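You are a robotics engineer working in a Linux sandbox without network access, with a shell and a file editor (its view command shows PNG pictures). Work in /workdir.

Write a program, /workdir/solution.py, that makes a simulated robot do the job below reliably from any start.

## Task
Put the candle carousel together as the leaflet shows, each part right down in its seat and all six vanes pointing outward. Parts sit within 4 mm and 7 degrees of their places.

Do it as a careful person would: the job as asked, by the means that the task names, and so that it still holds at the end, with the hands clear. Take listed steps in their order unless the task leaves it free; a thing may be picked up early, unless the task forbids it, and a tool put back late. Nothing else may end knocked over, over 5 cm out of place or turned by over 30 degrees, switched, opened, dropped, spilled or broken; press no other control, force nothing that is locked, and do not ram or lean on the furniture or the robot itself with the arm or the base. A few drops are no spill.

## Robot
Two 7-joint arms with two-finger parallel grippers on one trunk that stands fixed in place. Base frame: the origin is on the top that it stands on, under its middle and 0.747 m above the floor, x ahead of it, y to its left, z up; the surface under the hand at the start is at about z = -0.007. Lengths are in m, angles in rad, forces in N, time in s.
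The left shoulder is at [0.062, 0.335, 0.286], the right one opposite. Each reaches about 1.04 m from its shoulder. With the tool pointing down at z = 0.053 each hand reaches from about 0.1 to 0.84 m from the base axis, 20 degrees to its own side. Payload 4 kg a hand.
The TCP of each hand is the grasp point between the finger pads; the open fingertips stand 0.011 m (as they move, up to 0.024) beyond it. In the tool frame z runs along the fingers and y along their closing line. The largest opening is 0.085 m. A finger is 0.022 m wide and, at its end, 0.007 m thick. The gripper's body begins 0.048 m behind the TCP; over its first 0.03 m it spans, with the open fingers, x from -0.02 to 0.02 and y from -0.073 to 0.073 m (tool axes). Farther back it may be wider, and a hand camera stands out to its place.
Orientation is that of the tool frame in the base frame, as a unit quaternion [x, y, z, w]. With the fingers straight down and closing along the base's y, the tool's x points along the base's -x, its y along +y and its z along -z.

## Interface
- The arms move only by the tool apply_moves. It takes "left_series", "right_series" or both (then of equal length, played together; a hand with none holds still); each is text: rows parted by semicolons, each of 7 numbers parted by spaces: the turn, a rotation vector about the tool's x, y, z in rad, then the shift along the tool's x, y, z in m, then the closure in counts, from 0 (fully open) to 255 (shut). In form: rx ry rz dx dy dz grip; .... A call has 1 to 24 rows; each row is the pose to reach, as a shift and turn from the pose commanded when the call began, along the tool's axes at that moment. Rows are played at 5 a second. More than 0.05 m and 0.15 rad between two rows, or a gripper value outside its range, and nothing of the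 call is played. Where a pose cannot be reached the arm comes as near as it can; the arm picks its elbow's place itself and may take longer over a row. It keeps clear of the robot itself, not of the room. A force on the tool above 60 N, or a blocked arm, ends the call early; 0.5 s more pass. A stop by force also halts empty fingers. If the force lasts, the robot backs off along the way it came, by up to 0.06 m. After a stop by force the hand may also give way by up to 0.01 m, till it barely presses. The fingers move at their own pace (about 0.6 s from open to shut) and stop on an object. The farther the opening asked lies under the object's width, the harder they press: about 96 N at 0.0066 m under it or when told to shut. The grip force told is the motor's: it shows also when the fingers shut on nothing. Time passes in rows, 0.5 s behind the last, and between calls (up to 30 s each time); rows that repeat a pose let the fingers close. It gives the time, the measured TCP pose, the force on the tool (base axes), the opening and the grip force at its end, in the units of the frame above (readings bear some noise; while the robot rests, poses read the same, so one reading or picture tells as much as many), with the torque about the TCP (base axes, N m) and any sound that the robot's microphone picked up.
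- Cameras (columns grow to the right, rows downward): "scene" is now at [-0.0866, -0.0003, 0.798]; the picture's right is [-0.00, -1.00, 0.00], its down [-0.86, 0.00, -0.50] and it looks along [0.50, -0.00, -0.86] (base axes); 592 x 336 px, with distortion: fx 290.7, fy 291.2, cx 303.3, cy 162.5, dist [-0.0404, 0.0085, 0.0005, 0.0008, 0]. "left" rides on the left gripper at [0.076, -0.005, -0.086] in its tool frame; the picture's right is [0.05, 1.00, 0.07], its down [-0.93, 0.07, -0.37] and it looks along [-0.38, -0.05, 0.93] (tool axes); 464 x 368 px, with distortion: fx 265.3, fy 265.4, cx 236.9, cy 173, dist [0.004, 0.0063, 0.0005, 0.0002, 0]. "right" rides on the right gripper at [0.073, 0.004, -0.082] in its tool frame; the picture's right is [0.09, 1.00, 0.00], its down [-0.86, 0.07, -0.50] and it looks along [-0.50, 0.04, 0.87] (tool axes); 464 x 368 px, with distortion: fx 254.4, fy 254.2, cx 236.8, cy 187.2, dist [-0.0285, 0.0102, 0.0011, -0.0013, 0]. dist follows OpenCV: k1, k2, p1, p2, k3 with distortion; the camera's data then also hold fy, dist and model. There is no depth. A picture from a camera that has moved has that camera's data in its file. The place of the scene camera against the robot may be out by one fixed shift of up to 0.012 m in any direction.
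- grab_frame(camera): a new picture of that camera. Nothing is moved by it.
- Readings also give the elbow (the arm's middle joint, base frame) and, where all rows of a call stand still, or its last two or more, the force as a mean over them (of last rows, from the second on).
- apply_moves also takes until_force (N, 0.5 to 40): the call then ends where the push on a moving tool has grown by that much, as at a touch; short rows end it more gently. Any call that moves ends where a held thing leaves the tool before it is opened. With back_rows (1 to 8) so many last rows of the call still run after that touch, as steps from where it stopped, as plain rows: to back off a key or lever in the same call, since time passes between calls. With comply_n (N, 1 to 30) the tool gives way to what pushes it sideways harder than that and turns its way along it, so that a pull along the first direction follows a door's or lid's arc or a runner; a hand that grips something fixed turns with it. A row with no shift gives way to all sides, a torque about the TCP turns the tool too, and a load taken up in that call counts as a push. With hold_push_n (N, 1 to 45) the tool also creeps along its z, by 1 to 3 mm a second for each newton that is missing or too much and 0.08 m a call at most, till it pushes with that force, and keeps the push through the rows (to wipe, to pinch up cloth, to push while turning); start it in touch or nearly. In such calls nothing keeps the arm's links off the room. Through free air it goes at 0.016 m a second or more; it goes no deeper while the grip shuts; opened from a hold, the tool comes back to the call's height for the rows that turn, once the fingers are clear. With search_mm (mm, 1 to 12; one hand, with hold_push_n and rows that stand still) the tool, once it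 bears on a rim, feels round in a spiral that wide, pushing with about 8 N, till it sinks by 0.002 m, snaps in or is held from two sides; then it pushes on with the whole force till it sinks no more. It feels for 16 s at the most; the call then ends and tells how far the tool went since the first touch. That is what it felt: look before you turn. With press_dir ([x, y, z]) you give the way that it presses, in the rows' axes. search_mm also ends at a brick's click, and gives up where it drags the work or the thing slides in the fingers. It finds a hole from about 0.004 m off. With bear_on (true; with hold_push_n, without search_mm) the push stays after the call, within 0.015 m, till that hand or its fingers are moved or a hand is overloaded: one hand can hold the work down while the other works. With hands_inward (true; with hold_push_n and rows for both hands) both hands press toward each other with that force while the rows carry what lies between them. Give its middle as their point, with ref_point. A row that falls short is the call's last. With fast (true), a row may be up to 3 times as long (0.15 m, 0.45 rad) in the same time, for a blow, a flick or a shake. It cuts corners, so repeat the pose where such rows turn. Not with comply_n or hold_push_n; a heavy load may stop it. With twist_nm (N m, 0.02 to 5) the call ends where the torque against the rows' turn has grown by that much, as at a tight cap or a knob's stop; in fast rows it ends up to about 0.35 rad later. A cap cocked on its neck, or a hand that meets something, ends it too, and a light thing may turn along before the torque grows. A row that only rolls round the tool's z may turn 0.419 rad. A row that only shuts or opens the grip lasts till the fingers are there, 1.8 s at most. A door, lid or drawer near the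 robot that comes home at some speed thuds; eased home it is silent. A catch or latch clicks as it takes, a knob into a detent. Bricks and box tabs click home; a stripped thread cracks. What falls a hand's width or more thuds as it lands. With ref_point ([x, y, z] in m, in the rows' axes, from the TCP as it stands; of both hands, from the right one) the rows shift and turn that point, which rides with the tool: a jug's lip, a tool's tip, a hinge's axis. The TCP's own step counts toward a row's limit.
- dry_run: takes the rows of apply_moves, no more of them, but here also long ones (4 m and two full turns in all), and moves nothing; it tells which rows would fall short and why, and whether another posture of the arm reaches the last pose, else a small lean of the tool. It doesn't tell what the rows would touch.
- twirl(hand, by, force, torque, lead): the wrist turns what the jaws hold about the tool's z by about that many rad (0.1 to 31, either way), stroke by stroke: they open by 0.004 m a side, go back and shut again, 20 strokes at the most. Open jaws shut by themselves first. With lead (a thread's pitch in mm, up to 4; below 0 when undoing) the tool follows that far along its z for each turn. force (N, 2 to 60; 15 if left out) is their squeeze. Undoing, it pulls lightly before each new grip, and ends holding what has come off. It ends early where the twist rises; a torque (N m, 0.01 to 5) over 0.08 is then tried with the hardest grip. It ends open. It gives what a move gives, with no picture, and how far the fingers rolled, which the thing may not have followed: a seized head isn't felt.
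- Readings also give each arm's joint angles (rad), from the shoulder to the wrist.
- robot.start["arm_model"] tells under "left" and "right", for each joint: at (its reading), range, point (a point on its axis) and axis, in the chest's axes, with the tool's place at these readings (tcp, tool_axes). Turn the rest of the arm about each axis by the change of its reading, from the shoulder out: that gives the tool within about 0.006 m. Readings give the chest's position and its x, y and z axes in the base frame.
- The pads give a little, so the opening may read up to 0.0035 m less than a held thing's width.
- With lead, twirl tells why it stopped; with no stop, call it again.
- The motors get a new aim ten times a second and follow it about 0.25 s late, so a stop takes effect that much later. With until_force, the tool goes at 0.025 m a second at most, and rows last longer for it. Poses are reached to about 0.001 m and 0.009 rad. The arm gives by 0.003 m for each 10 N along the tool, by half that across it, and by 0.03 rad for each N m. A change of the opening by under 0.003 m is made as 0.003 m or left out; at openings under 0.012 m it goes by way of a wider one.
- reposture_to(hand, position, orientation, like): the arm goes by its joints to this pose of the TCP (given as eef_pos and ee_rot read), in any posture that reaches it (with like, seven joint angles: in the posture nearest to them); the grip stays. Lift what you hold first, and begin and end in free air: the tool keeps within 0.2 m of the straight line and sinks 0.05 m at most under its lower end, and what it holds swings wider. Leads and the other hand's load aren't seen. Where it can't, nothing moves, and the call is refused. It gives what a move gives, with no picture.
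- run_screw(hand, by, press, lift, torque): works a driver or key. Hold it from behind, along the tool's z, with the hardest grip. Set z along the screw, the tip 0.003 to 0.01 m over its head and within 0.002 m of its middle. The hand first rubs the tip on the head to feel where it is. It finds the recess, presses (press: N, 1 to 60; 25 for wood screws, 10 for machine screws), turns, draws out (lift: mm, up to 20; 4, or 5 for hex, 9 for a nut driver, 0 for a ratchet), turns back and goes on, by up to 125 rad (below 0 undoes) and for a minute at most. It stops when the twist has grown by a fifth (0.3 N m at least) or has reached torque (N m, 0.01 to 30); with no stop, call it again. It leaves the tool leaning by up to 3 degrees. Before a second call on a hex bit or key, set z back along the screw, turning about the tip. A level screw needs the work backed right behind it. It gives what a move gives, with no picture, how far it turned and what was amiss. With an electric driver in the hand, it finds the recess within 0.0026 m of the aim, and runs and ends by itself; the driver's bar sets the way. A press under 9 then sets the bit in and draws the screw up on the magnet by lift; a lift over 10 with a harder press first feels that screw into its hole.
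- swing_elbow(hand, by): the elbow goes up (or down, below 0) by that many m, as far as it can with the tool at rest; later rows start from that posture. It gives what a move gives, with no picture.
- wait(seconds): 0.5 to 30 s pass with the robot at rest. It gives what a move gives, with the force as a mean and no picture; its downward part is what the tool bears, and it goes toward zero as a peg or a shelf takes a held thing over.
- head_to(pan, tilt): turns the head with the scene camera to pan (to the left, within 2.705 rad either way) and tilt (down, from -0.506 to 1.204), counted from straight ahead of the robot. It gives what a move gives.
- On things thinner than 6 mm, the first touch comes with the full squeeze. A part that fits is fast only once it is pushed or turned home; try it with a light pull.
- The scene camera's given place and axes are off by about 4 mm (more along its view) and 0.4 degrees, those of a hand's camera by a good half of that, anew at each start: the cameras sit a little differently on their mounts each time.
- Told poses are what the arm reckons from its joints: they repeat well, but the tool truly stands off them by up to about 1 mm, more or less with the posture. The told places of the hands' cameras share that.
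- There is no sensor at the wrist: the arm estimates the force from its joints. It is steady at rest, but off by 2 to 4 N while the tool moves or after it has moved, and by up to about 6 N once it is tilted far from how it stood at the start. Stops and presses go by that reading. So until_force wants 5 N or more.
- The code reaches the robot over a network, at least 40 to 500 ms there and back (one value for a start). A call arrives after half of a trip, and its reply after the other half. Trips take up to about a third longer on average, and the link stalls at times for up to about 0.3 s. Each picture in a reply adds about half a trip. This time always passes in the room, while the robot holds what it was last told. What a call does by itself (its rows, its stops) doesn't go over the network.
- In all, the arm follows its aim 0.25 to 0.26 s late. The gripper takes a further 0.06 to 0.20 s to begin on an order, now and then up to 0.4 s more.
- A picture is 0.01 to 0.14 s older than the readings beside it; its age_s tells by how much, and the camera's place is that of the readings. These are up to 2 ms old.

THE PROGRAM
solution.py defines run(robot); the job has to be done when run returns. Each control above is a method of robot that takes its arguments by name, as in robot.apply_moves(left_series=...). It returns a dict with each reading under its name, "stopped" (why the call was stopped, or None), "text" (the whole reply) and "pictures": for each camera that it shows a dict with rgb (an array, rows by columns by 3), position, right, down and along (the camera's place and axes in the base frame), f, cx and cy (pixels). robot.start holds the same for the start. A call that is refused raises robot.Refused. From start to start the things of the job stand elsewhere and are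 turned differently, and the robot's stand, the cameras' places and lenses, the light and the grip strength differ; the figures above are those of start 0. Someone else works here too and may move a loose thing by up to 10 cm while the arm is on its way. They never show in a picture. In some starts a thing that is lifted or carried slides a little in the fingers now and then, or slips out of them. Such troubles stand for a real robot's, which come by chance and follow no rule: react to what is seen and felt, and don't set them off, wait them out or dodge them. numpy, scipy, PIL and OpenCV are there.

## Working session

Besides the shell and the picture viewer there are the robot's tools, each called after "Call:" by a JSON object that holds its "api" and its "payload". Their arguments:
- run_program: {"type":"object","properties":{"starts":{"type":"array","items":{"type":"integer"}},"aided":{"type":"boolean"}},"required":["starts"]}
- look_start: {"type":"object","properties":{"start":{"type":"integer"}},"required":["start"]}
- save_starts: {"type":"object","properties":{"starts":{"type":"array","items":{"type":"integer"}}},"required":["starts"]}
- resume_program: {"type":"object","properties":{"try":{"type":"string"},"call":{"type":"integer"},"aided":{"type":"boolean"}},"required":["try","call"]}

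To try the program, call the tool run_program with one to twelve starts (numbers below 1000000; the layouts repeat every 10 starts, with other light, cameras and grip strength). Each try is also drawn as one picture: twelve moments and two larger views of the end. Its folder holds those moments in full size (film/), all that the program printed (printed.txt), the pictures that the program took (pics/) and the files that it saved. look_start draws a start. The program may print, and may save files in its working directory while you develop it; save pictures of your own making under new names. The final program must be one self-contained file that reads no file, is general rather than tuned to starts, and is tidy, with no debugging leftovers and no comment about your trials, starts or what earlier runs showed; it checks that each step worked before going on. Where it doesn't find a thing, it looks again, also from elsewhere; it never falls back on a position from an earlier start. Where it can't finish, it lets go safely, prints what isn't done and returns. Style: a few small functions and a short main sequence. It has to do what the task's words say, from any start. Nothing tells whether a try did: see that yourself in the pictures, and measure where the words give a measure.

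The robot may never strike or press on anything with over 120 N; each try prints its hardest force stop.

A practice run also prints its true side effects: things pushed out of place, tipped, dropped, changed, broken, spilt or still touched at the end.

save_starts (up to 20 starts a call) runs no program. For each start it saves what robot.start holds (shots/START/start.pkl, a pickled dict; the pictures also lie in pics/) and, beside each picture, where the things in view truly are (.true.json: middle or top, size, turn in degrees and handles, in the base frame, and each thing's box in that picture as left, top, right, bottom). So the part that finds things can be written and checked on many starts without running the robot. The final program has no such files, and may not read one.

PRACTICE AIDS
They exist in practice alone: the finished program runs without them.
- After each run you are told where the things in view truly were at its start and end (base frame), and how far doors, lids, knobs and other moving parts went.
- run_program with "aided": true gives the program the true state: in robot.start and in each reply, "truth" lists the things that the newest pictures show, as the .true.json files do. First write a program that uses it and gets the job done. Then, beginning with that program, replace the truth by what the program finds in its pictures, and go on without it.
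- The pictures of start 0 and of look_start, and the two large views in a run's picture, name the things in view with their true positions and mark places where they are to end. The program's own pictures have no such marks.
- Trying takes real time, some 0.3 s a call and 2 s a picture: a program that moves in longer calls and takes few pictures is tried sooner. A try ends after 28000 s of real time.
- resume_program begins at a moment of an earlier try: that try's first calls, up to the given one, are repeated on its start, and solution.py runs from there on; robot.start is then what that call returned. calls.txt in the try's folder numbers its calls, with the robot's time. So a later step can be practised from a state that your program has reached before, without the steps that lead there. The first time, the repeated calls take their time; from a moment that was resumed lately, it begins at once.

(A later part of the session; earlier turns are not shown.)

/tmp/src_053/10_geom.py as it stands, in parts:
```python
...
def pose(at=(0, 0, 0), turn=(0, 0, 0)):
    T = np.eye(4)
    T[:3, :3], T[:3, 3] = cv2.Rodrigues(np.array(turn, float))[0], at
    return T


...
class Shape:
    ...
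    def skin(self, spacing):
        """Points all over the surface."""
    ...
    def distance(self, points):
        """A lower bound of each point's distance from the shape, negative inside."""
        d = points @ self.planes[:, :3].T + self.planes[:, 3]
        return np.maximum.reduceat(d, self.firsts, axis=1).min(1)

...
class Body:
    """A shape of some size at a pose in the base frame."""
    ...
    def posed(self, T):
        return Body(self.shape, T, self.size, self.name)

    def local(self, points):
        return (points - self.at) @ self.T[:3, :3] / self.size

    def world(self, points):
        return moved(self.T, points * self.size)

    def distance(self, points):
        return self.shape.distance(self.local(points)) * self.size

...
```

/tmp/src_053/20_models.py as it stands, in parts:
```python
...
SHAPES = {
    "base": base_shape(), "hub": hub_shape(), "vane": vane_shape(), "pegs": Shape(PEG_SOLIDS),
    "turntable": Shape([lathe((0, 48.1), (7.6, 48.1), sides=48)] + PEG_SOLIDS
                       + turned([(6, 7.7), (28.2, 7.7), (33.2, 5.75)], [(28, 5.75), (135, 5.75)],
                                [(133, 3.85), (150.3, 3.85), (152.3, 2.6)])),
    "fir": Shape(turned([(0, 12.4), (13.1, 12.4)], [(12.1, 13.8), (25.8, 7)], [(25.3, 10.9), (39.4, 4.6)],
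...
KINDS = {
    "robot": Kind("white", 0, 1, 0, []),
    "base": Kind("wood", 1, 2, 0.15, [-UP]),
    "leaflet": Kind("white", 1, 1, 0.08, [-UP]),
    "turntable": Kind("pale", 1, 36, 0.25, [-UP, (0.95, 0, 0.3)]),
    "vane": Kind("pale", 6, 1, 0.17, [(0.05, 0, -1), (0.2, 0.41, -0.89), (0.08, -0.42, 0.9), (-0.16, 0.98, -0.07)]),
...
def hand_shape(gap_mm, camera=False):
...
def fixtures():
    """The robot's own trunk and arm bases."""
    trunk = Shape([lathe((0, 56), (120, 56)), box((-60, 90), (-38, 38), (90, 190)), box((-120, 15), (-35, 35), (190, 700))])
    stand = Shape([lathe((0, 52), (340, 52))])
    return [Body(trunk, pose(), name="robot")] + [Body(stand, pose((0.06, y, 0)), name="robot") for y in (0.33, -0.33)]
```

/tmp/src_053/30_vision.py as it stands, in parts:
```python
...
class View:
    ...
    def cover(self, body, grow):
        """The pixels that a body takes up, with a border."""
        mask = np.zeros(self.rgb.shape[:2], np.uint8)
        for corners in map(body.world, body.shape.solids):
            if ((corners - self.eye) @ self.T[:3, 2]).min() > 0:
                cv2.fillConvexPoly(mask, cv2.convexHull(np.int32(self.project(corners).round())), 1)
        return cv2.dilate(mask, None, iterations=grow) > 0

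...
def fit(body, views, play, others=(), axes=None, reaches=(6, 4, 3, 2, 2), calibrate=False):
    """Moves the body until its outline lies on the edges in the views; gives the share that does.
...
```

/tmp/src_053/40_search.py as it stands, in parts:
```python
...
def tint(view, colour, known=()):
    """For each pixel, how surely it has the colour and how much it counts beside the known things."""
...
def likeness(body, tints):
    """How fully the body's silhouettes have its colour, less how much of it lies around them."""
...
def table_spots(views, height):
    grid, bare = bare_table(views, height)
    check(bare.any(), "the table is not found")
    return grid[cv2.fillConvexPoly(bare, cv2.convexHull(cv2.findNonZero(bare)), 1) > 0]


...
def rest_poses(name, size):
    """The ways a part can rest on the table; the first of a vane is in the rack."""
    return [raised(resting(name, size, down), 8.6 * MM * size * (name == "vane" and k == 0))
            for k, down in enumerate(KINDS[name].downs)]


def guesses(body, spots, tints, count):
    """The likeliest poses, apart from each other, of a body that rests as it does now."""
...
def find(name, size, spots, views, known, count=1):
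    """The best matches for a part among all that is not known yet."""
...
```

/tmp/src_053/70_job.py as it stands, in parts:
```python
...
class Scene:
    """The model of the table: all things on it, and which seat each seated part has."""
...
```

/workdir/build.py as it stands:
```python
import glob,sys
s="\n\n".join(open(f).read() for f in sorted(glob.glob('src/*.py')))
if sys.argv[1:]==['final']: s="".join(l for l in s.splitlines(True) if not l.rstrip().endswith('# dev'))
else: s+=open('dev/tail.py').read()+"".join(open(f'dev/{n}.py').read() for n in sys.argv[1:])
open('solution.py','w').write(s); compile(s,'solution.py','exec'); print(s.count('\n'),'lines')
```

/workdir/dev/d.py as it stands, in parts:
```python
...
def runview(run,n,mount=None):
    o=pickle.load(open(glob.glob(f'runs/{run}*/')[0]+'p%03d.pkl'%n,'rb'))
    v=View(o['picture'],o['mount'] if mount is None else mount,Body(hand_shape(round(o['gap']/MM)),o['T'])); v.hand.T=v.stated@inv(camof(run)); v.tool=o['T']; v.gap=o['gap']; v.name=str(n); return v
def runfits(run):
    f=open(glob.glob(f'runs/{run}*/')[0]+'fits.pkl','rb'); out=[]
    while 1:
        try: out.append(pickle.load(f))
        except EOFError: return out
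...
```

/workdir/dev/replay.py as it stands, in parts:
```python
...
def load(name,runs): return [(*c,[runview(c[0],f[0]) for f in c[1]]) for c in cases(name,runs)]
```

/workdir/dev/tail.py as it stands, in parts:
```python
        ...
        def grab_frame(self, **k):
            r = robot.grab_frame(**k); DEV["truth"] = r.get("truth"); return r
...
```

View /workdir/v/s.png

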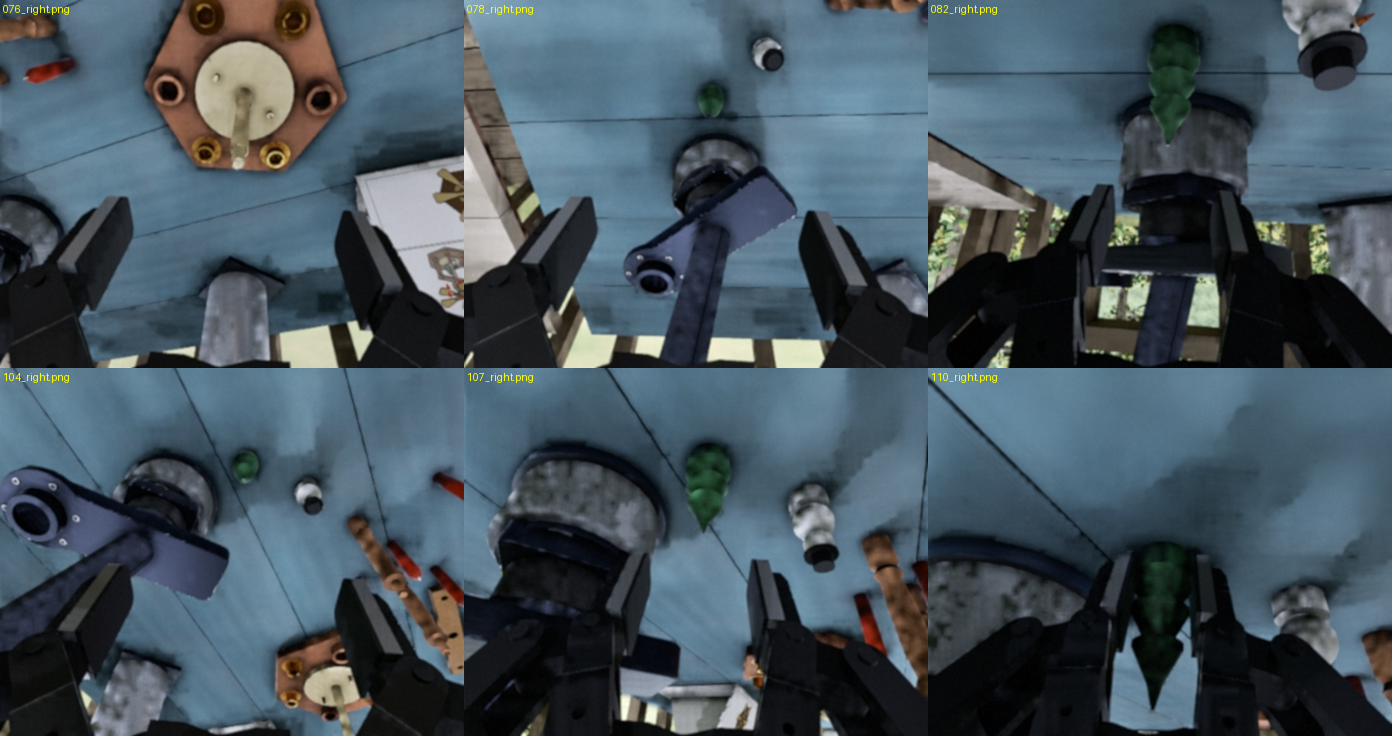

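```bash
cd /workdir && cat > solution.py <<'E'
def run(robot):
    print(robot.start["text"][:1500])
    robot.grab_frame(camera="right")
    robot.head_to(pan=0.7, tilt=1.2)
    robot.grab_frame(camera="scene")
E
sed -n 60,125p src/20_models.py; cat src/60_plan.py
```

```text
    "base": Kind("wood", 1, 2, 0.15, [-UP]),
    "leaflet": Kind("white", 1, 1, 0.08, [-UP]),
    "turntable": Kind("pale", 1, 36, 0.25, [-UP, (0.95, 0, 0.3)]),
    "vane": Kind("pale", 6, 1, 0.17, [(0.05, 0, -1), (0.2, 0.41, -0.89), (0.08, -0.42, 0.9), (-0.16, 0.98, -0.07)]),
    "rack": Kind("wood", 1, 1, 0.15, [-UP]),
    "beam": Kind("wood", 1, 2, 0.25, [-UP, (0, 1, 0)]),
    "hub": Kind("wood", 1, 6, 0.25, [-UP, (1, 0, 0)]),
    "candle": Kind("red", 4, 36, 0.12, [-UP, (1, 0, 0)]),
    "post": Kind("wood", 2, 36, 0.18, [-UP, (1, 0, 0.01)]),
    "fir": Kind("green", 1, 36, 0.05, [-UP, (0.98, 0, 0.17)]),
    "snowman": Kind("white", 1, 36, 0.18, [-UP, (1, 0, 0.06)]),
}


def fingertip(gap):
    """How far the fingertips stand beyond the TCP at this opening."""
    return (24 - 13 * (gap / 0.085) ** 2) * MM


def way_out(T):
    """The direction along the pads in which a hand at this pose leaves: up, or back if it is rolled over."""
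    side, along = T[:3, 1], T[:3, 2]
    return unit(UP - side * side[2] - along * side[2] ** 2)


@functools.lru_cache(None)
def hand_shape(gap_mm, camera=False):
    g, tip = gap_mm / 2, fingertip(gap_mm * MM) / MM
    joint = np.array([62 + g / 6, -64 - g / 2])
    finger = [np.vstack([box((-11.5, 11.5), (g, g + 7), (tip - 39, tip)), box((-8, 8), [g + 14], (tip - 39, tip - 5))]),
              np.vstack([box((-19.5, 19.5), (g, g + 15), (tip - 37, tip - 48)), box((-20, 20), (4, 21), [-85])]),
              np.vstack([box((-8, 8), (g + 10, g + 32), [tip - 43]), box((-8, 8), [joint[0] + 4], joint[1] + [-7, 7])])]
    palm = np.vstack([box((-15, 15), (-24, 24), [-48]), box((-16, 16), (-43, 43), (-75, -100))])
    cameras = [box((60, 108), (-25, 25), (-72, -115)), box((35, 75), (-12, 12), (-100, -140)),
               box((35, 72), (-47, 47), (-138, -168))]
    return Shape([s * [1, side, 1] for s in finger for side in (1, -1)] + cameras * camera
                 + [palm, lathe((-97, 40), (-330, 54), sides=12), box((-60, -25), (-20, 20), (-82, -122))])


def fixtures():
    """The robot's own trunk and arm bases."""
    trunk = Shape([lathe((0, 56), (120, 56)), box((-60, 90), (-38, 38), (90, 190)), box((-120, 15), (-35, 35), (190, 700))])
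    stand = Shape([lathe((0, 52), (340, 52))])
    return [Body(trunk, pose(), name="robot")] + [Body(stand, pose((0.06, y, 0)), name="robot") for y in (0.33, -0.33)]
# ---------------------------------------------------------------- choosing a grasp

# Where the pads take each part (mm), its width there, how far the fingertips reach past that point, how far they open
# to let go, how the hand is turned about the part's z and then about its x (degrees), and how far they open to take it.
Hold = collections.namedtuple("Hold", "point width reach slack yaw roll gape", defaults=(8, 0, 0, 16))


def sideways(z, width, reach, slack):
    return [Hold((0, 0, z), width, reach, slack, yaw, 90) for yaw in (90, -90)]


HOLDS = {
    "turntable": [Hold((0, 0, 112), 11.5, 16, 28), Hold((0, 0, 60), 11.5, 14, 28), *sideways(75, 11.5, 4, 28)],
    "fir": [Hold((0, 0, 12), 26.5, 6), Hold((0, 0, 12), 26.5, 3.5), *sideways(17, 26.5, 8, 8)],
    "snowman": [Hold((0, 0, 12), 24.6, 6), Hold((0, 0, 12), 24.6, 3.5), *sideways(17, 24.6, 8, 8)],
    "candle": [Hold((0, 0, 42), 12.8, 16, 16), *sideways(44, 12.8, 4, 16)],
    "post": [Hold((0, 0, 90), 17, 18, 16), *sideways(72, 16, 6, 16)],
    "beam": [Hold((x, 0, 5.5), 25, 3.5, 20) for x in (0, -30, 30, -55, 55)],
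    "hub": [Hold((0, 0, 14), 55.6, 9, 28, 90)],
    "vane": [Hold((x, 0, 5.6), width, 3.6, 8, yaw, roll) for yaw in (0, 180)
             for x, width, roll in ((13, 9.6, 0), (24, 11.3, 90), (24, 11.3, -90))],
}
# Holds that are good for carrying a part but not for seating it.
ROUGH_HOLDS = {
    "beam": [Hold((0, 0, 5.5), 11.1, -3, roll=roll) for roll in (90, -90)],
    "hub": [Hold((0, 0, 12.4), width, 5, yaw=yaw, roll=roll) for roll in (0, 180) for width, yaw in ((64.2, 0), (55.6, 90))],
    "vane": [Hold((0, 0, -7), 7.7, 5, yaw=yaw, roll=180) for yaw in (90, -90)]
    + [Hold((x, 0, 5.6), 12.4, 3.6, roll=roll, gape=8) for x in (16, -2) for roll in np.degrees(around(16))]
    + [Hold((45, 0, 5.6), 29, 2.5, roll=roll, gape=10) for roll in (25, 205)]
    + [Hold((62, 0, 5.6), 2.4, 0, 12, roll=115)],
}
ALL_HOLDS = {name: HOLDS[name] + ROUGH_HOLDS.get(name, []) for name in HOLDS}
# What may point down when a part is let go, so that it settles the right way up or at least on its side.
LAYINGS = {
    "beam": [-UP, (0, 0.7, -0.7), (0, 0.8, -0.6)],
    "hub": [-UP, (0.4, 0, -0.9), (0.7, 0, -0.7)],
    "vane": [(0.1, 0.35, -0.93), (0.05, 0.65, -0.76), (-0.1, 1, 0), (0, 1, 0.15), (0.1, 1, 0.3)],
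}
TOO_COSTLY = 40
Plan = collections.namedtuple("Plan", "cost part tool hold goal spin", defaults=[TOO_COSTLY] + [None] * 5)


class Room:
    """A map of the heights around a place, for judging how near the hand comes to things."""

    def __init__(self, centre, bodies, table):
        self.centre, self.tall = centre, [b for b in bodies if b.name in ("robot", "leaflet")]
        tops = [np.full((800, 800), table + 2.2 * MM, np.float32)]
        tippy = [b for b in bodies if b.at[2] < table + 5 * MM and b.top > table + 0.05]
        solids = [(b.world(s), b in tippy) for b in bodies for s in b.shape.solids if b not in self.tall]
        for corners, bordered in sorted(solids, key=lambda s: s[0][:, 2].max()):
            outline, top = cv2.convexHull(self.cells(corners)), corners[:, 2].max()
            cv2.fillConvexPoly(tops[0], outline, top)
            if bordered:
                cv2.polylines(tops[0], [outline], True, top, thickness=6)
        for grow in (2, 2, 4, 6, 10):
            tops.append(cv2.dilate(tops[-1], cv2.getStructuringElement(cv2.MORPH_ELLIPSE, (2 * grow + 1,) * 2)))
        self.tops = np.dstack(tops)

    def cells(self, points):
        return np.int32((points[:, :2] - self.centre[:2]) / MM + 400.5)

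    def crowding(self, hand, T, forearm):
        points, few = (np.vstack([moved(T, hand.skin(spacing)), forearm]) for spacing in (6 * MM, 0.04))
        (x, y), z = self.cells(points).clip(0, 799).T, points[:, 2]
        headroom = np.minimum(0.2 * (z - z.min()) - 1.5 * MM, 8 * MM)
        gaps = np.array([body.distance(few).min() for body in self.tall])
        return (((z - headroom)[:, None] < self.tops[y, x]).any(0) @ [50, 3, 1.5, 0.8, 0.3, 0.1]
                + sum(8 * np.maximum(1 - gaps / 0.05, 0) ** 2 + 50 * (gaps < 0)))

    def costs(self, gap_mm, poses, failed):
        """For each tool pose, how awkward it is to come down to it; poses like the failed ones cost more."""
        tilt = np.arccos(-poses[:, 2, 2].clip(-1, 1))
        cost = tilt + 2 * np.clip(tilt - 0.8, 0, 0.5)
        cost += strain(poses) + 0.2 * (strain(raised(poses, 0.06)) + strain(within_reach(raised(poses, 0.18))))
        for T in failed:
            cost += 5 * np.exp(-(((poses - T) * [1, 1, 1, 20]) ** 2).sum((1, 2)))
        hand, forearms = hand_shape(round(gap_mm), camera=True), forearm_points(poses)
        for k in np.flatnonzero(cost < TOO_COSTLY):
            cost[k] += self.crowding(hand, poses[k], forearms[k])
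        return cost


def grasps_on(part, holds):
    """Tool poses in the part's frame that hold it; earlier holds cost less."""
    for pitch, (rank, hold) in itertools.product(sorted(np.radians(range(-60, 61, 10)), key=abs), enumerate(holds)):
        floor = hold.width / 2 if hold.roll % 180 else abs(hold.point[2])
        lift = max(0, hold.reach * np.cos(pitch) + 11.5 * abs(np.sin(pitch)) + 2 - floor)
        tool = (pose(np.multiply(hold.point, MM * part.size), np.radians((hold.roll, 0, 0)))
                @ yawed(np.radians(180 + hold.yaw), UP * lift * MM) @ FINGERS_DOWN @ pose(turn=(0, pitch, 0))
                @ pose(UP * (hold.reach * MM - fingertip(hold.width * MM))))
        if min(Body(hand_shape(round(hold.width + 3), camera=True), tool).distance(part.shape.marks[::5] * part.size)) > 0:
            yield min(1.5 * rank, 4), tool, hold


def best_plan(part, holds, goals, bodies, table, failed):
    """The roomiest way to take a part from where it lies to one of the goal poses."""
    turns = spins(KINDS[part.name].symmetry)
    ends, best = np.vstack([goal @ turns for goal in goals]), Plan()
    here, there = Room(part.at, bodies, table), Room(goals[0][:3, 3], bodies, table)
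    for cost, tool, hold in grasps_on(part, holds):
        taking = cost + here.costs(hold.width + hold.gape, part.T @ turns @ tool, failed)
        if taking.min() < best.cost:
            total = taking.min() + there.costs(hold.width + hold.slack, ends @ tool, failed) + 8 * (1 - ends[:, 2, 2])
            first, (goal, last) = turns[taking.argmin()], divmod(total.argmin(), len(turns))
            if total.min() < best.cost:
                best = Plan(total.min(), part, first @ tool, hold, goal, turns[last] @ inv(first))
    return best


def layings(part, spot, downs):
    """Poses of a part just over a spot on the table, with one of its directions pointing down."""
    return np.vstack([placings([spot + UP * 2 * MM], around(12)) @ resting(part.name, part.size, down) for down in downs])
```

Call:
{"api": "resume_program", "payload": {"try": "053_start325", "call": 66}}

```text
start 325: the program ran to its end; ended at 183 s after 3 calls; force stops 0; side effects: none; picture: runs/057_start325/film.png
truly, at the start (base frame, m): carousel base middle [0.34, -0.17, 0.013], turned 118.0 degrees; turntable middle [0.137, -0.064, 0.069], turned -52.0 degrees; toy fir middle [0.059, 0.078, 0.022], turned 149.0 degrees; toy snowman middle [0.129, 0.077, 0.021], turned 95.0 degrees; turned post middle [0.288, 0.035, 0.058], turned 159.0 degrees; turned post middle [0.207, 0.071, 0.058], turned 160.0 degrees; cross beam middle [0.432, -0.01, -0.002], turned -37.0 degrees; small candle middle [0.337, 0.062, 0.026], turned 162.0 degrees; small candle middle [0.263, 0.004, 0.026], turned 104.0 degrees; small candle middle [0.265, 0.066, 0.026], turned 173.0 degrees; small candle middle [0.254, 0.155, 0.026], turned 131.0 degrees; vane hub middle [0.598, -0.117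, 0.005], turned -99.0 degrees; vane middle [0.763, -0.225, -0.001], turned -24.0 degrees; vane middle [0.663, -0.244, 0.014], turned -40.0 degrees; vane middle [0.628, -0.286, 0.014], turned -40.0 degrees; vane middle [0.593, -0.329, 0.014], turned -40.0 degrees
truly, at the end (base frame, m): carousel base middle [0.34, -0.17, 0.013], turned 118.0 degrees; turntable middle [0.339, -0.17, 0.09], turned -3.0 degrees; toy fir middle [0.059, 0.078, 0.022], turned 149.0 degrees; toy snowman middle [0.133, 0.081, 0.021], turned 95.0 degrees; turned post middle [0.288, 0.035, 0.058], turned 159.0 degrees; turned post middle [0.207, 0.071, 0.058], turned 160.0 degrees; cross beam middle [0.432, -0.01, -0.002], turned -37.0 degrees; small candle middle [0.337, 0.062, 0.026], turned 162.0 degrees; small candle middle [0.263, 0.004, 0.026], turned 104.0 degrees; small candle middle [0.265, 0.066, 0.026], turned 173.0 degrees; small candle middle [0.254, 0.155, 0.026], turned 131.0 degrees; vane hub middle [0.598, -0.117, 0.005], turned -99.0 degrees; vane middle [0.763, -0.225, -0.001], turned -24.0 degrees; vane middle [0.663, -0.244, 0.014], turned -40.0 degrees; vane middle [0.628, -0.286, 0.014], turned -40.0 degrees; vane middle [0.593, -0.329, 0.014], turned -40.0 degrees
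clock: 180.3
left_eef_pos: [0.3499, 0.5497, 0.3501]
left_ee_rot: [0.0, 1.0, 0.0, 0.0]
left_contact_force: [-0.4, 0.6, -0.2]
left_ft_torque: [-0.15, 0.08, 0.03]
left_finger_gap: 0.0851
left_grip_force: 0.0
left_joint angles: [-1.602, 0.654, -1.724, 1.559, 0.651, 1.676, 3.06]
left_elbow: [0.0388, 0.5811, 0.6229]
right_eef_pos: [0.0659, 0.0843, 0.0252]
right_ee_rot: [0.866, 0.368, -0.312, 0.133]
right_contact_force: [-0.1, -3.8, 2.2]
right_ft_torque: [0.57, 0.05, -0.26]
right_finger_gap: 0.0431
right_grip_force: 0.0
right_joint angles: [1.297, 1.047, -0.037, 1.36, -0.298, 1.365, -0.367]
right_elbow: [0.1642, 0.019, 0.496]
right joints allow a turn about the tool's z of: [3.142, -4.538]
chest position: [0.0001, -0.0, 0.2856]
chest axes: [[1.0, 0.0, 0.0], [0.0, 1.0, 0.0], [0.0, 0.0, 1.0]]
head pan, tilt: [-0.171, 1.059]
stopped in row 2 (right hand): the force on the tool changed by as much as was asked; the commanded pose now lies on the row's line, as far along as the tool got
```

```bash
cd /workdir && python build.py final >/dev/null; md5sum solution.py; d=$(ls -d runs/*_start325 | tail -1); echo $d; ls $d/pics; cat $d/printed.txt
```

```text
66c0c528320ac0b1f2aadf5199a4f13a  solution.py
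runs/057_start325
085_right.json
085_right.png
088_scene.json
088_scene.png
clock: 180.3
left_eef_pos: [0.3499, 0.5497, 0.3501]
left_ee_rot: [0.0, 1.0, 0.0, 0.0]
left_contact_force: [-0.4, 0.6, -0.2]
left_ft_torque: [-0.15, 0.08, 0.03]
left_finger_gap: 0.0851
left_grip_force: 0.0
left_joint angles: [-1.602, 0.654, -1.724, 1.559, 0.651, 1.676, 3.06]
left_elbow: [0.0388, 0.5811, 0.6229]
right_eef_pos: [0.0659, 0.0843, 0.0252]
right_ee_rot: [0.866, 0.368, -0.312, 0.133]
right_contact_force: [-0.1, -3.8, 2.2]
right_ft_torque: [0.57, 0.05, -0.26]
right_finger_gap: 0.0431
right_grip_force: 0.0
right_joint angles: [1.297, 1.047, -0.037, 1.36, -0.298, 1.365, -0.367]
right_elbow: [0.1642, 0.019, 0.496]
right joints allow a turn about the tool's z of: [3.142, -4.538]
chest position: [0.0001, -0.0, 0.2856]
chest axes: [[1.0, 0.0, 0.0], [0.0, 1.0, 0.0], [0.0, 0.0, 1.0]]
head pan, tilt: [-0.171, 1.059]
stopped in row 2 (right hand): the force on the tool changed by as much as was asked; the commanded pose now lies on the row's line, as far along as the tool got
```

```bash
cd /workdir && python - <<'E'
from PIL import Image
a=Image.open('runs/057_start325/pics/085_right.png').convert('RGB').resize((696,552)); b=Image.open('runs/057_start325/pics/088_scene.png').convert('RGB').resize((972,552))
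W=Image.new('RGB',(696+972,552)); W.paste(a,(0,0)); W.paste(b,(696,0)); W.save('v/s.png')
import solution as S, numpy as np
from scipy.spatial.transform import Rotation as R
T=S.pose([0.0659, 0.0843, 0.0252],R.from_quat([0.866, 0.368, -0.312, 0.133]).as_rotvec())
hand=S.Body(S.hand_shape(43,camera=True),T)
for p in ((0.129,0.077,-0.0075),(0.133,0.081,-0.0075)):
    sn=S.Body(S.SHAPES['snowman'],S.pose(p))
    pts=sn.world(sn.shape.skin(0.002)); d=hand.distance(pts); print('snowman',p,(d.min()*1e3).round(1),(hand.local(pts[d.argmin()][None])*1e3).round(1), sn.top)
pts=hand.world(hand.shape.skin(0.003)); print('lowest',pts[:,2].min(), (hand.local(pts[pts[:,2].argmin()][None])*1e3).round(1))
d=S.fixtures()[0].distance(pts); print('trunk',d.min(),(hand.local(pts[d.argmin()][None])*1e3).round(1))
E
```

```text
snowman (0.129, 0.077, -0.0075) 1.5 [[  9.5  50.4 -39.7]] 0.0498
snowman (0.133, 0.081, -0.0075) 5.8 [[ 13.8  50.5 -43.3]] 0.0498
lowest 0.001923406394266424 [[ 11.5 -28.5  20.7]]
trunk 0.02701821312285744 [[ -8.   49.7 -42.8]]
```

View /workdir/v/s.png

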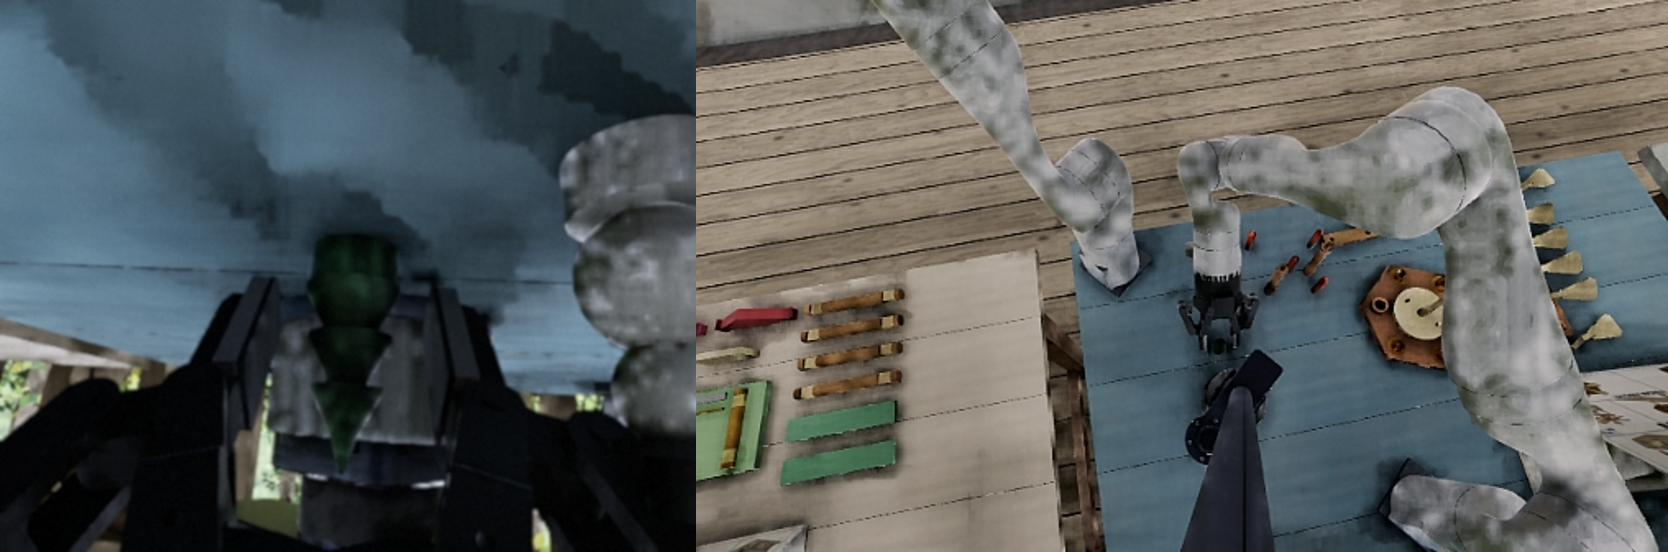

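Call:
{"api": "save_starts", "payload": {"starts": [325]}}

```text
shots/325: start.pkl, pics/000_scene.true.json, pics/000_right.true.json, pics/000_left.true.json
```

```bash
cd /workdir && cat dev/conv.py dev/d.py; cat src/40_search.py
```

```text
# turns the pictures of a final-build run into the dev pickles
exec(open('dev/d.py').read())
import json
from PIL import Image
run=sys.argv[1]; d=f'runs/{run}/'; files=sorted(glob.glob(d+'pics/*_right.png'))
pics=[dict(json.load(open(f[:-3]+'json')),rgb=np.array(Image.open(f).convert('RGB'))) for f in files]
st=pickle.load(open(f'shots/{run.split("start")[1]}/start.pkl','rb'))
camera=inv(pose(st['right_eef_pos'],Rotation.from_quat(st['right_ee_rot']).as_rotvec()))@camera_pose(st['pictures']['right'])
mount=np.eye(4)
def gap_of(p):
    v=View(p,mount,None); H=v.stated@inv(camera)
    return max((85,28,26,10),key=lambda g:(lambda m:(70-np.minimum(p['rgb'].mean(2)[m],140)).sum())(v.cover(Body(hand_shape(g),H),0)))
gaps=[gap_of(p) for p in pics]
V=lambda k:View(pics[k],mount,Body(hand_shape(gaps[k]),camera_pose(pics[k])@inv(camera)))
class A:
    k=7
    def look(s): s.k+=1; return V(s.k)
job=Job.__new__(Job); job.arm=A(); job.arm.mount=mount; job.scene=Scene(); job.load=None; job.travel=lambda g:None
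views=[V(k) for k in range(1,8)]
job.calibrate(find('base',1.,table_spots(views,-.007),views,fixtures())[0]); b=job.scene.named('base')[0]
pickle.dump((11,'carrier','base',b.T,b.size,b.T),open(d+'fits.pkl','wb'))
for k in range(1,len(pics)): pickle.dump(dict(picture=pics[k],T=camera_pose(pics[k])@inv(camera),gap=gaps[k]*MM,truth=None,mount=mount,camera=camera),open(d+'p%03d.pkl'%k,'wb'))
print(' '.join(f"{k}/{files[k][-13:-10]}:g{gaps[k]}z{pics[k]['position'][2]*100:.0f}" for k in range(95,len(pics)) if abs(pics[k]['position'][2]-.48)>.003))
import glob,pickle,time,sys,os
exec(open('dev/shapefit.py').read())
for f in sorted(glob.glob('src/*.py')): exec(compile(open(f).read(),f,'exec'))
NAMES={'carousel base':'base','turntable':'turntable','toy fir':'fir','toy snowman':'snowman','turned post':'post','cross beam':'beam','small candle':'candle','vane hub':'hub','vane':'vane'}
def loadview(f,mount,gap,M):
    pic=list(pickle.load(open(f,'rb'))['pictures'].values())[0]
    v=View(pic,mount,None); v.hand=Body(hand_shape(round(gap/MM)),v.stated@inv(M)); v.name=f; return v
def data(st):
    D=f'runs/006_start{st}/'; M=mountof2(st); mount=np.eye(4); o=pickle.load(open(D+'start.pkl','rb'))
    get=lambda n:[loadview(f,mount,0.085,M) for f in sorted(glob.glob(D+n+'*.pkl'))]
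    bodies=[Body(SHAPES[NAMES[t['name']]],yawed(np.radians(t['yaw']),[*t['centre'][:2],t['foot_top_z'][0]]),1.0,NAMES[t['name']]) for t in o['truth'] if t['name'] in NAMES and t['name']!='vane']
    return get,mount,bodies,o['truth']
@functools.lru_cache(None)
def camof(run):
    o=pickle.load(open(glob.glob(f'runs/{run}*/')[0]+'p001.pkl','rb')); return o['camera'] if 'camera' in o else inv(o['T'])@View(o['picture'],np.eye(4),None).stated
def runview(run,n,mount=None):
    o=pickle.load(open(glob.glob(f'runs/{run}*/')[0]+'p%03d.pkl'%n,'rb'))
    v=View(o['picture'],o['mount'] if mount is None else mount,Body(hand_shape(round(o['gap']/MM)),o['T'])); v.hand.T=v.stated@inv(camof(run)); v.tool=o['T']; v.gap=o['gap']; v.name=str(n); return v
def runfits(run):
    f=open(glob.glob(f'runs/{run}*/')[0]+'fits.pkl','rb'); out=[]
    while 1:
        try: out.append(pickle.load(f))
        except EOFError: return out
def surveys(pattern):
    """(run, picture numbers, mount, size, table, truth) of each saved survey"""
    out=[]
    for d in sorted(glob.glob(f'runs/{pattern}*/')):
        if os.path.exists(d+'surveys.pkl'): out+=pickle.load(open(d+'surveys.pkl','rb')); continue
        P=[pickle.load(open(f,'rb')) for f in sorted(glob.glob(d+'p[0-9]*.pkl'))]; res=[]
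        hi=[abs(p['picture']['position'][2]-.48)<.003 for p in P]; k=0
        while k<len(P):
            if all(hi[k:k+7]) and k+7<=len(P):
                truth={(t['name'],*t['centre']):t for p in P[k:k+7] for t in p.get('truth') or []}
                res.append((d[5:-1],list(range(k+1,k+8)),P[-1]['mount'],list(truth.values()))); k+=7
            else: k+=1
        pickle.dump(res,open(d+'surveys.pkl','wb')); out+=res
    return out
def truebodies(truth):
    s=[t['size'][2] for t in truth if t['name']=='turntable'][0]/.1523
    return s,[Body(SHAPES[NAMES[t['name']]],yawed(np.radians(t['yaw']),[*t['centre'][:2],t['foot_top_z'][0]]),s,NAMES[t['name']]) for t in truth if t['name'] in NAMES and t['name']!='vane']
# ---------------------------------------------------------------- finding by colour and shape

# log(red / green), log(blue / green) and a fifth of the log brightness, each less that of the grey gripper
COLOURS = {"table": [(-0.29, 0.12, 0.26), (-0.16, 0.22, 0.26), (-0.08, 0.28, 0.26), (-0.14, 0.08, 0.26),
                     (-0.14, 0.04, 0.02), (-0.05, 0.12, 0.02)],
           "green": [(-0.48, -0.35, 0.06)], "white": [(0.01, -0.02, 0.29), (0.01, -0.02, 0.14)],
           "red": [(0.9, 0.15, 0.09), (0.82, -0.28, 0.09), (1.3, 0.3, 0.12)],
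           "pale": [(0.12, -0.21, 0.32), (0.08, -0.32, 0.22)], "wood": [(0.35, -0.28, 0.22), (0.34, -0.4, 0.1)]}
# Pale wood in full light is nearly white, so this shade counts only where pale wood is looked for.
GLARE = (0.09, -0.12, 0.36)
# Changes of pose that colour alone hardly shows, so that each is tried against the edges.
LOOK_ALIKE = {"base": spins(24)[:12], "hub": spins(24)[:4],
              "rack": [yawed(a, (x * MM, y * MM, 0)) for a, x in ((0, 0), (np.pi, 17.5)) for y in range(-24, 25, 12)]}


def tint(view, colour, known=()):
    """For each pixel, how surely it has the colour and how much it counts beside the known things."""
    logs = np.log(np.float32(view.rgb) + 10) @ np.float32([[1, 0, 1 / 15], [-1, -1, 1 / 15], [0, 1, 1 / 15]])
    logs -= np.median(logs[ndimage.binary_erosion(view.cover(view.hand, 0), iterations=8)], 0)
    colours = {**COLOURS, "pale": COLOURS["pale"] + [GLARE] * (colour == "pale")}
    near = {name: np.min([cv2.subtract(logs, (*c, 0)) ** 2 @ np.ones(3, np.float32) for c in shades], 0) ** -2
            for name, shades in colours.items()}
    sure = near[colour] / sum(near.values())
    weight = 1 - np.float32(np.any([view.cover(body, 3) for body in (view.hand, *view.held)], 0))
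    if colour == "white":
        weight *= np.clip((logs[..., 2] - 0.13) / 0.06, 0.1, 1)
    for body in known:
        cover = view.cover(body, 1)
        sure[cover] *= sure[cover] * (KINDS[body.name].colour != colour)
        weight[cover] *= 0.25 + 0.75 * sure[cover]
    return view, np.dstack([sure * weight, weight])


def sample(view, layers, points):
    """Mean of the layers over each row of points."""
    uv = np.rint(view.project(points)).astype(np.int32)
    height, width = layers.shape[:2]
    padded = np.pad(layers, ((1, 1), (1, 1), (0, 0)))
    return padded[np.clip(uv[..., 1], -1, height) + 1, np.clip(uv[..., 0], -1, width) + 1].mean(1)


def share(tints, points, unseen=0):
    """For each row of points, the share of the colour among what the views show there."""
    sure, seen = sum(sample(*t, points) for t in tints).T
    return (sure + 0.3 * unseen) / (seen + 0.3)


def likeness(body, tints):
    """How fully the body's silhouettes have its colour, less how much of it lies around them."""
    sums = np.zeros((2, 2))
    for view, layers in tints:
        inside, near, far = (view.cover(body, grow) for grow in (0, 1, 5))
        sums += [layers[part].sum(0) / (part.sum() + 20) for part in (inside, far & ~near)]
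    return sums[0, 0] / (sums[0, 1] + 0.1) - (sums[1, 0] + 0.1) / (sums[1, 1] + 0.1)


def bare_table(views, height):
    """A grid of points 5 mm apart at the table's height, and which of them show the bare top."""
    grid = np.dstack(np.meshgrid(np.arange(-0.1, 1.1, 5 * MM), np.arange(-0.8, 0.6, 5 * MM), height))
    blue = share([tint(v, "table") for v in views], grid.reshape(-1, 1, 3)).reshape(grid.shape[:2]) > 0.6
    labels, _ = ndimage.label(ndimage.binary_opening(blue, iterations=2))
    return grid, np.uint8(labels == 1 + np.bincount(labels.ravel(), minlength=2)[1:].argmax())


def table_spots(views, height):
    grid, bare = bare_table(views, height)
    check(bare.any(), "the table is not found")
    return grid[cv2.fillConvexPoly(bare, cv2.convexHull(cv2.findNonZero(bare)), 1) > 0]


def free_spot(views, height, known):
    """The spot in easy reach that has the most bare table around it."""
    grid, bare = bare_table(views, height)
    for body in known:
        cells = (body.world(body.shape.corners) - grid[0, 0])[:, :2] / (5 * MM)
        cv2.fillConvexPoly(bare, cv2.convexHull(np.int32(cells)), 0)
    x, y, _ = np.moveaxis(grid - SHOULDER, 2, 0)
    handy = (abs(np.hypot(x, y) - 0.51) < 0.12) & (x > 0.6 * abs(y))
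    return grid[handy][ndimage.distance_transform_edt(bare)[handy].argmax()]


def resting(name, size, down):
    """The pose of a part on the plane z = 0, with its middle over the origin and one of its directions down."""
    T = aligning(unit(np.array(down)), -UP)
    x, y, _ = moved(T, SHAPES[name].cloud(-1, 0)).mean(0)
    return pose(np.multiply((x, y, moved(T, SHAPES[name].corners)[:, 2].min()), -size)) @ T


def rest_poses(name, size):
    """The ways a part can rest on the table; the first of a vane is in the rack."""
    return [raised(resting(name, size, down), 8.6 * MM * size * (name == "vane" and k == 0))
            for k, down in enumerate(KINDS[name].downs)]


def guesses(body, spots, tints, count):
    """The likeliest poses, apart from each other, of a body that rests as it does now."""
    width = max(2 * MM, 0.02 * np.ptp(body.shape.corners))
    core, rim = body.shape.cloud(-1, 0), body.shape.cloud(width, 3 * width)
    thickest = body.world(core[(body.shape.distance(core) + 0.05 * np.linalg.norm(core - core.mean(0), axis=1)).argmin()])
    core, rim = body.world(core[:150]), body.world(rim[~body.shape.hides(rim, body.local(UP))][:150])

    def ranked(poses, points):
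        score = share(tints, moved(poses, core[:points])) - 0.6 * share(tints, moved(poses, rim[:points]), 1)
        return poses[np.argsort(-score)]

    places = spots[share(tints, (spots + thickest * UP)[:, None]) > 0.25]
    turns = around(36)[:36 // KINDS[body.name].symmetry if body.T[2, 2] > 0.999 else 36]
    poses = placings(places[::1 + len(places) * len(turns) // 30000], turns) @ pose(thickest * [-1, -1, 0])
    poses = ranked(ranked(poses, 12)[:2500], 80)
    nearby = placings(box(*[(-4, -2, 0, 2, 4)] * 2, [0]) * width / 2, np.radians([-6, -3, 0, 3, 6]))
    for _ in range(count):
        if len(poses):
            yield ranked(poses[0] @ nearby, 150)[0] @ body.T
            poses = poses[np.linalg.norm(poses[:, :2, 3] - poses[0, :2, 3], axis=1) > 0.02]


def find(name, size, spots, views, known, count=1):
    """The best matches for a part among all that is not known yet."""
    tints, found = [tint(v, KINDS[name].colour, known) for v in views], []
    reaches = (10, 7) * (np.ptp(SHAPES[name].corners) > 0.17).item() + (5, 4, 3, 2)
    for rest in rest_poses(name, size):
        for T in guesses(Body(SHAPES[name], rest, size, name), spots, tints, 1 if name == "base" else 2 * count + 1):
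            for change in LOOK_ALIKE.get(name, [pose()]):
                body = Body(SHAPES[name], T @ change, size, name)
                support = fit(body, views, (4, 4, 1, 0, 0, 5), known, reaches=reaches)
                body.dbg = (likeness(body, tints), support)  # dev
                found.append((likeness(body, tints) * support ** 0.5, body))
    best = []
    for score, body in sorted(found, key=lambda f: -f[0]):
        if score > KINDS[name].least and not any(overlap(body, other) for other in best + list(known)):
            if not best or likeness(body, [tint(v, KINDS[name].colour, known + best) for v in views]) > 0.6 * score:
                best.append(body)
    print("found", name, *[f"{(b.at / MM).round()}{np.round(b.dbg, 2)}{np.degrees(np.arccos(b.T[2, 2].clip(-1, 1))):.0f}" for b in best[:count + 1]])  # dev
    if 0 < len(best) < count:
        return best + find(name, size, spots, views, known + best, count - len(best))
    return best[:count]


def right_way_up(hub, views, others):
    """The hub's pose, or that pose turned over, by which face shows the holes."""
    over = hub.T @ pose(UP * hub.shape.corners[:, 2].max() * hub.size, (np.pi, 0, 0))
    return max(hub.T, over, key=lambda T: evidence(hub.posed(T), views, others))


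def racked(part):
    return part.name == "vane" and part.T[2, 2] > 0.98


def tumbled(vane, views, others, table):
    """The pose of a vane that may lie in any way, even across the rack: the best fit from all rolls and slopes."""
    blade = np.array([60, 0, 5.65]) * MM
    pivot = yawed(yaw_of(vane.T), vane.world(blade))
    views = sorted(views, key=lambda view: np.linalg.norm(view.eye - vane.middle)
                   - view.shows(vane.world(vane.shape.corners), others).mean())[:4]
    trials = [vane.posed(pivot @ pose(UP * height, (0, slope, 0)) @ pose(turn=(roll, 0, 0)) @ pose(-blade * vane.size))
              for roll, slope, height in box(around(12), (-0.3, 0, 0.3), (0, 0.012))]
    trials.sort(key=lambda trial: -fit(trial, views, (6, 6, 6, 10, 10, 10), axes=pivot, reaches=(7, 6, 5, 4, 3)))

    def score(body, play=(3, 3, 3, 5, 5, 5)):
        support = fit(body, views, play, others, pose(body.middle), (4, 3, 3, 2, 2))
        sunk = body.world(body.shape.corners)[:, 2].min() < table - 4 * MM
        return 0 if sunk else support ** 2 * evidence(body, views, others)

    best_score, best = max(((score(trial), trial) for trial in trials[:12] + [vane.posed(vane.T)]), key=lambda t: t[0])
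    vane.dbg = best_score / (1e-9 + score(vane, np.zeros(6))), best.T  # dev
    print("tumbled", (vane.at / MM).round(), round(vane.dbg[0], 2), (best.at / MM).round(), -best.T[2, :3])  # dev
    as_in_rack = abs(best.T[2, 2]) > 0.95 and 25 * MM < best.world(blade * UP)[2] - table < 38 * MM
    return vane.T if racked(vane) and (as_in_rack or best_score < 1.3 * score(vane, np.zeros(6))) else best.T


def overlap(one, other):
    return (other.distance(one.world(one.shape.cloud(-1, 0))) < 2 * MM).mean() > 0.15 or (
        one.name == other.name and np.linalg.norm((one.middle - other.middle)[:2]) < 0.012)
```

```bash
cd /workdir && export OMP_NUM_THREADS=1 OPENBLAS_NUM_THREADS=1 && python dev/conv.py 053_start325 | cut -c1-200 | head -3; cat > /tmp/t325.py <<'E'
exec(open('dev/d.py').read())
run='053_start325'
_,_,_,T,size,_=runfits(run)[0]
sc=Scene(); base=Body(SHAPES['base'],T,size,'base'); sc.things.append(base); sc.size=size; sc.table=T[2,3]
views=[runview(run,k) for k in range(1,8)]
spots=table_spots(views,sc.table)
for name,kind in KINDS.items():
    if name!='base': sc.things+=find(name,1.0 if name=='leaflet' else size,spots,views,sc.things,kind.count)
pickle.dump([(b.name,b.T,b.size) for b in sc.things if b.name!='robot'],open('/tmp/s325.pkl','wb'))
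E
python /tmp/t325.py | cut -c1-250
```

```text
found base [ 336. -165.   -4.][0.84 0.34]0
calibrated [0.59 0.59 0.59 0.41 0.41 0.41 0.41 0.41 0.41] 1.025 [ 339.01 -170.25   -8.71]
95/358:g28z30 96/360:g28z28 97/369:g85z32 98/371:g85z32 99/374:g28z14 100/378:g10z11 101/382:g10z34 102/385:g10z32 103/387:g10z29 104/396:g85z33 105/399:g85z33 106/402:g26z12 107/405:g10z8 108/409:g10Traceback (most recent call last):
  File "/tmp/t325.py", line 8, in <module>
    if name!='base': sc.things+=find(name,1.0 if name=='leaflet' else size,spots,views,sc.things,kind.count)
                                ~~~~^^^^^^^^^^^^^^^^^^^^^^^^^^^^^^^^^^^^^^^^^^^^^^^^^^^^^^^^^^^^^^^^^^^^^^^^
  File "src/40_search.py", line 120, in find
    reaches = (10, 7) * (np.ptp(SHAPES[name].corners) > 0.17).item() + (5, 4, 3, 2)
                                ~~~~~~^^^^^^
KeyError: 'robot'
```

```bash
cd /workdir && md5sum solution.py /tmp/final_053.py && export OMP_NUM_THREADS=1 OPENBLAS_NUM_THREADS=1 && sed -i "s/if name!='base': sc/if name not in ('base','robot'): sc/" /tmp/t325.py && python /tmp/t325.py | cut -c1-250
```

```text
66c0c528320ac0b1f2aadf5199a4f13a  solution.py
66c0c528320ac0b1f2aadf5199a4f13a  /tmp/final_053.py
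found leaflet [ 509. -479.  -11.][0.54 0.12]0
found turntable [136. -63.  -7.][0.83 0.5 ]0
found vane [ 485. -423.    8.][0.81 0.57]27 [ 719. -205.    8.][0.82 0.53]27 [ 520. -339.   16.][0.82 0.52]3 [ 555. -296.   16.][0.84 0.45]3 [ 624. -212.   16.][0.8  0.47]3 [ 590. -254.   17.][0.8  0.42]3
found rack [ 572. -275.   -9.][0.77 0.45]0
found beam [432.  -9.  -8.][0.75 0.63]0
found hub [ 597. -116.   -9.][0.83 0.6 ]0
found candle [337.  63. -10.][0.45 0.59]0 [264.  68.  -9.][0.41 0.61]0 [262.   5.  -9.][0.37 0.47]0 [253. 156.  -9.][0.3  0.66]0
found post [206.  72.  -8.][0.58 0.43]0 [287.  36.  -9.][0.6 0.4]0
found fir [ 58.  79. -10.][0.69 0.26]0
found snowman
```

```bash
cd /workdir && export OMP_NUM_THREADS=1 OPENBLAS_NUM_THREADS=1 && cat > /tmp/t2.py <<'E'
exec(open('dev/d.py').read())
run='053_start325'
things=fixtures()+[Body(SHAPES[n],T,s,n) for n,T,s in pickle.load(open('/tmp/s325.pkl','rb'))]
size=things[3].size
views=[runview(run,k) for k in range(1,8)]
sn=Body(SHAPES['snowman'],pose((0.128,0.078,-0.0087)),size,'snowman')
tints=[tint(v,'white',things) for v in views]
print('true place: likeness',likeness(sn,tints),[round(likeness(sn,[t]),2) for t in tints],'fit',fit(sn.posed(sn.T),views,(4,4,1,0,0,5),things,reaches=(5,4,3,2)))
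spots=table_spots(views,-0.0087)
for rest in rest_poses('snowman',size):
    for T in guesses(Body(SHAPES['snowman'],rest,size,'snowman'),spots,tints,6):
        b=Body(SHAPES['snowman'],T,size,'snowman'); s=fit(b,views,(4,4,1,0,0,5),things,reaches=(5,4,3,2)); print((b.at*1e3).round(),round(likeness(b,tints),2),round(s,2))
ims=[]
for v,(_,l) in list(zip(views,tints))[3:]:
    im=np.ascontiguousarray(np.uint8(v.rgb)[...,::-1]); m=np.uint8(v.cover(sn,6))
    cs=cv2.findContours(m,0,1)[0]; cv2.drawContours(im,cs,-1,(0,255,255),1)
    t=np.ascontiguousarray(np.uint8(np.dstack([l[...,1]*90,l[...,0]*255,l[...,0]*255]))); cv2.drawContours(t,cs,-1,(0,0,255),1)
    ims.append(np.vstack([im,t]))
cv2.imwrite('v/s.png',np.hstack(ims))
E
python /tmp/t2.py
```

```text
true place: likeness 0.6538837349011418 [np.float64(-1.0), np.float64(-1.0), np.float64(-1.0), np.float64(-1.0), np.float64(-0.64), np.float64(0.49), np.float64(0.47)] fit 0.4410013826069213
[139.  87.  -9.] 0.43 0.12
[136.  73.  -9.] 0.5 0.12
[ 296. -380.   -9.] 0.29 0.08
[ 306. -368.   -9.] 0.23 0.07
[ 286. -391.   -9.] 0.25 0.11
[ 324. -350.   -9.] 0.24 0.11
[130.  63.   4.] 0.48 0.1
[141.  89.   5.] 0.44 0.11
[516.  59.   5.] 0.2 0.06
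[397. 157.   5.] 0.18 0.08
[491.  80.   5.] 0.2 0.07
[455. 108.   4.] 0.15 0.03
```

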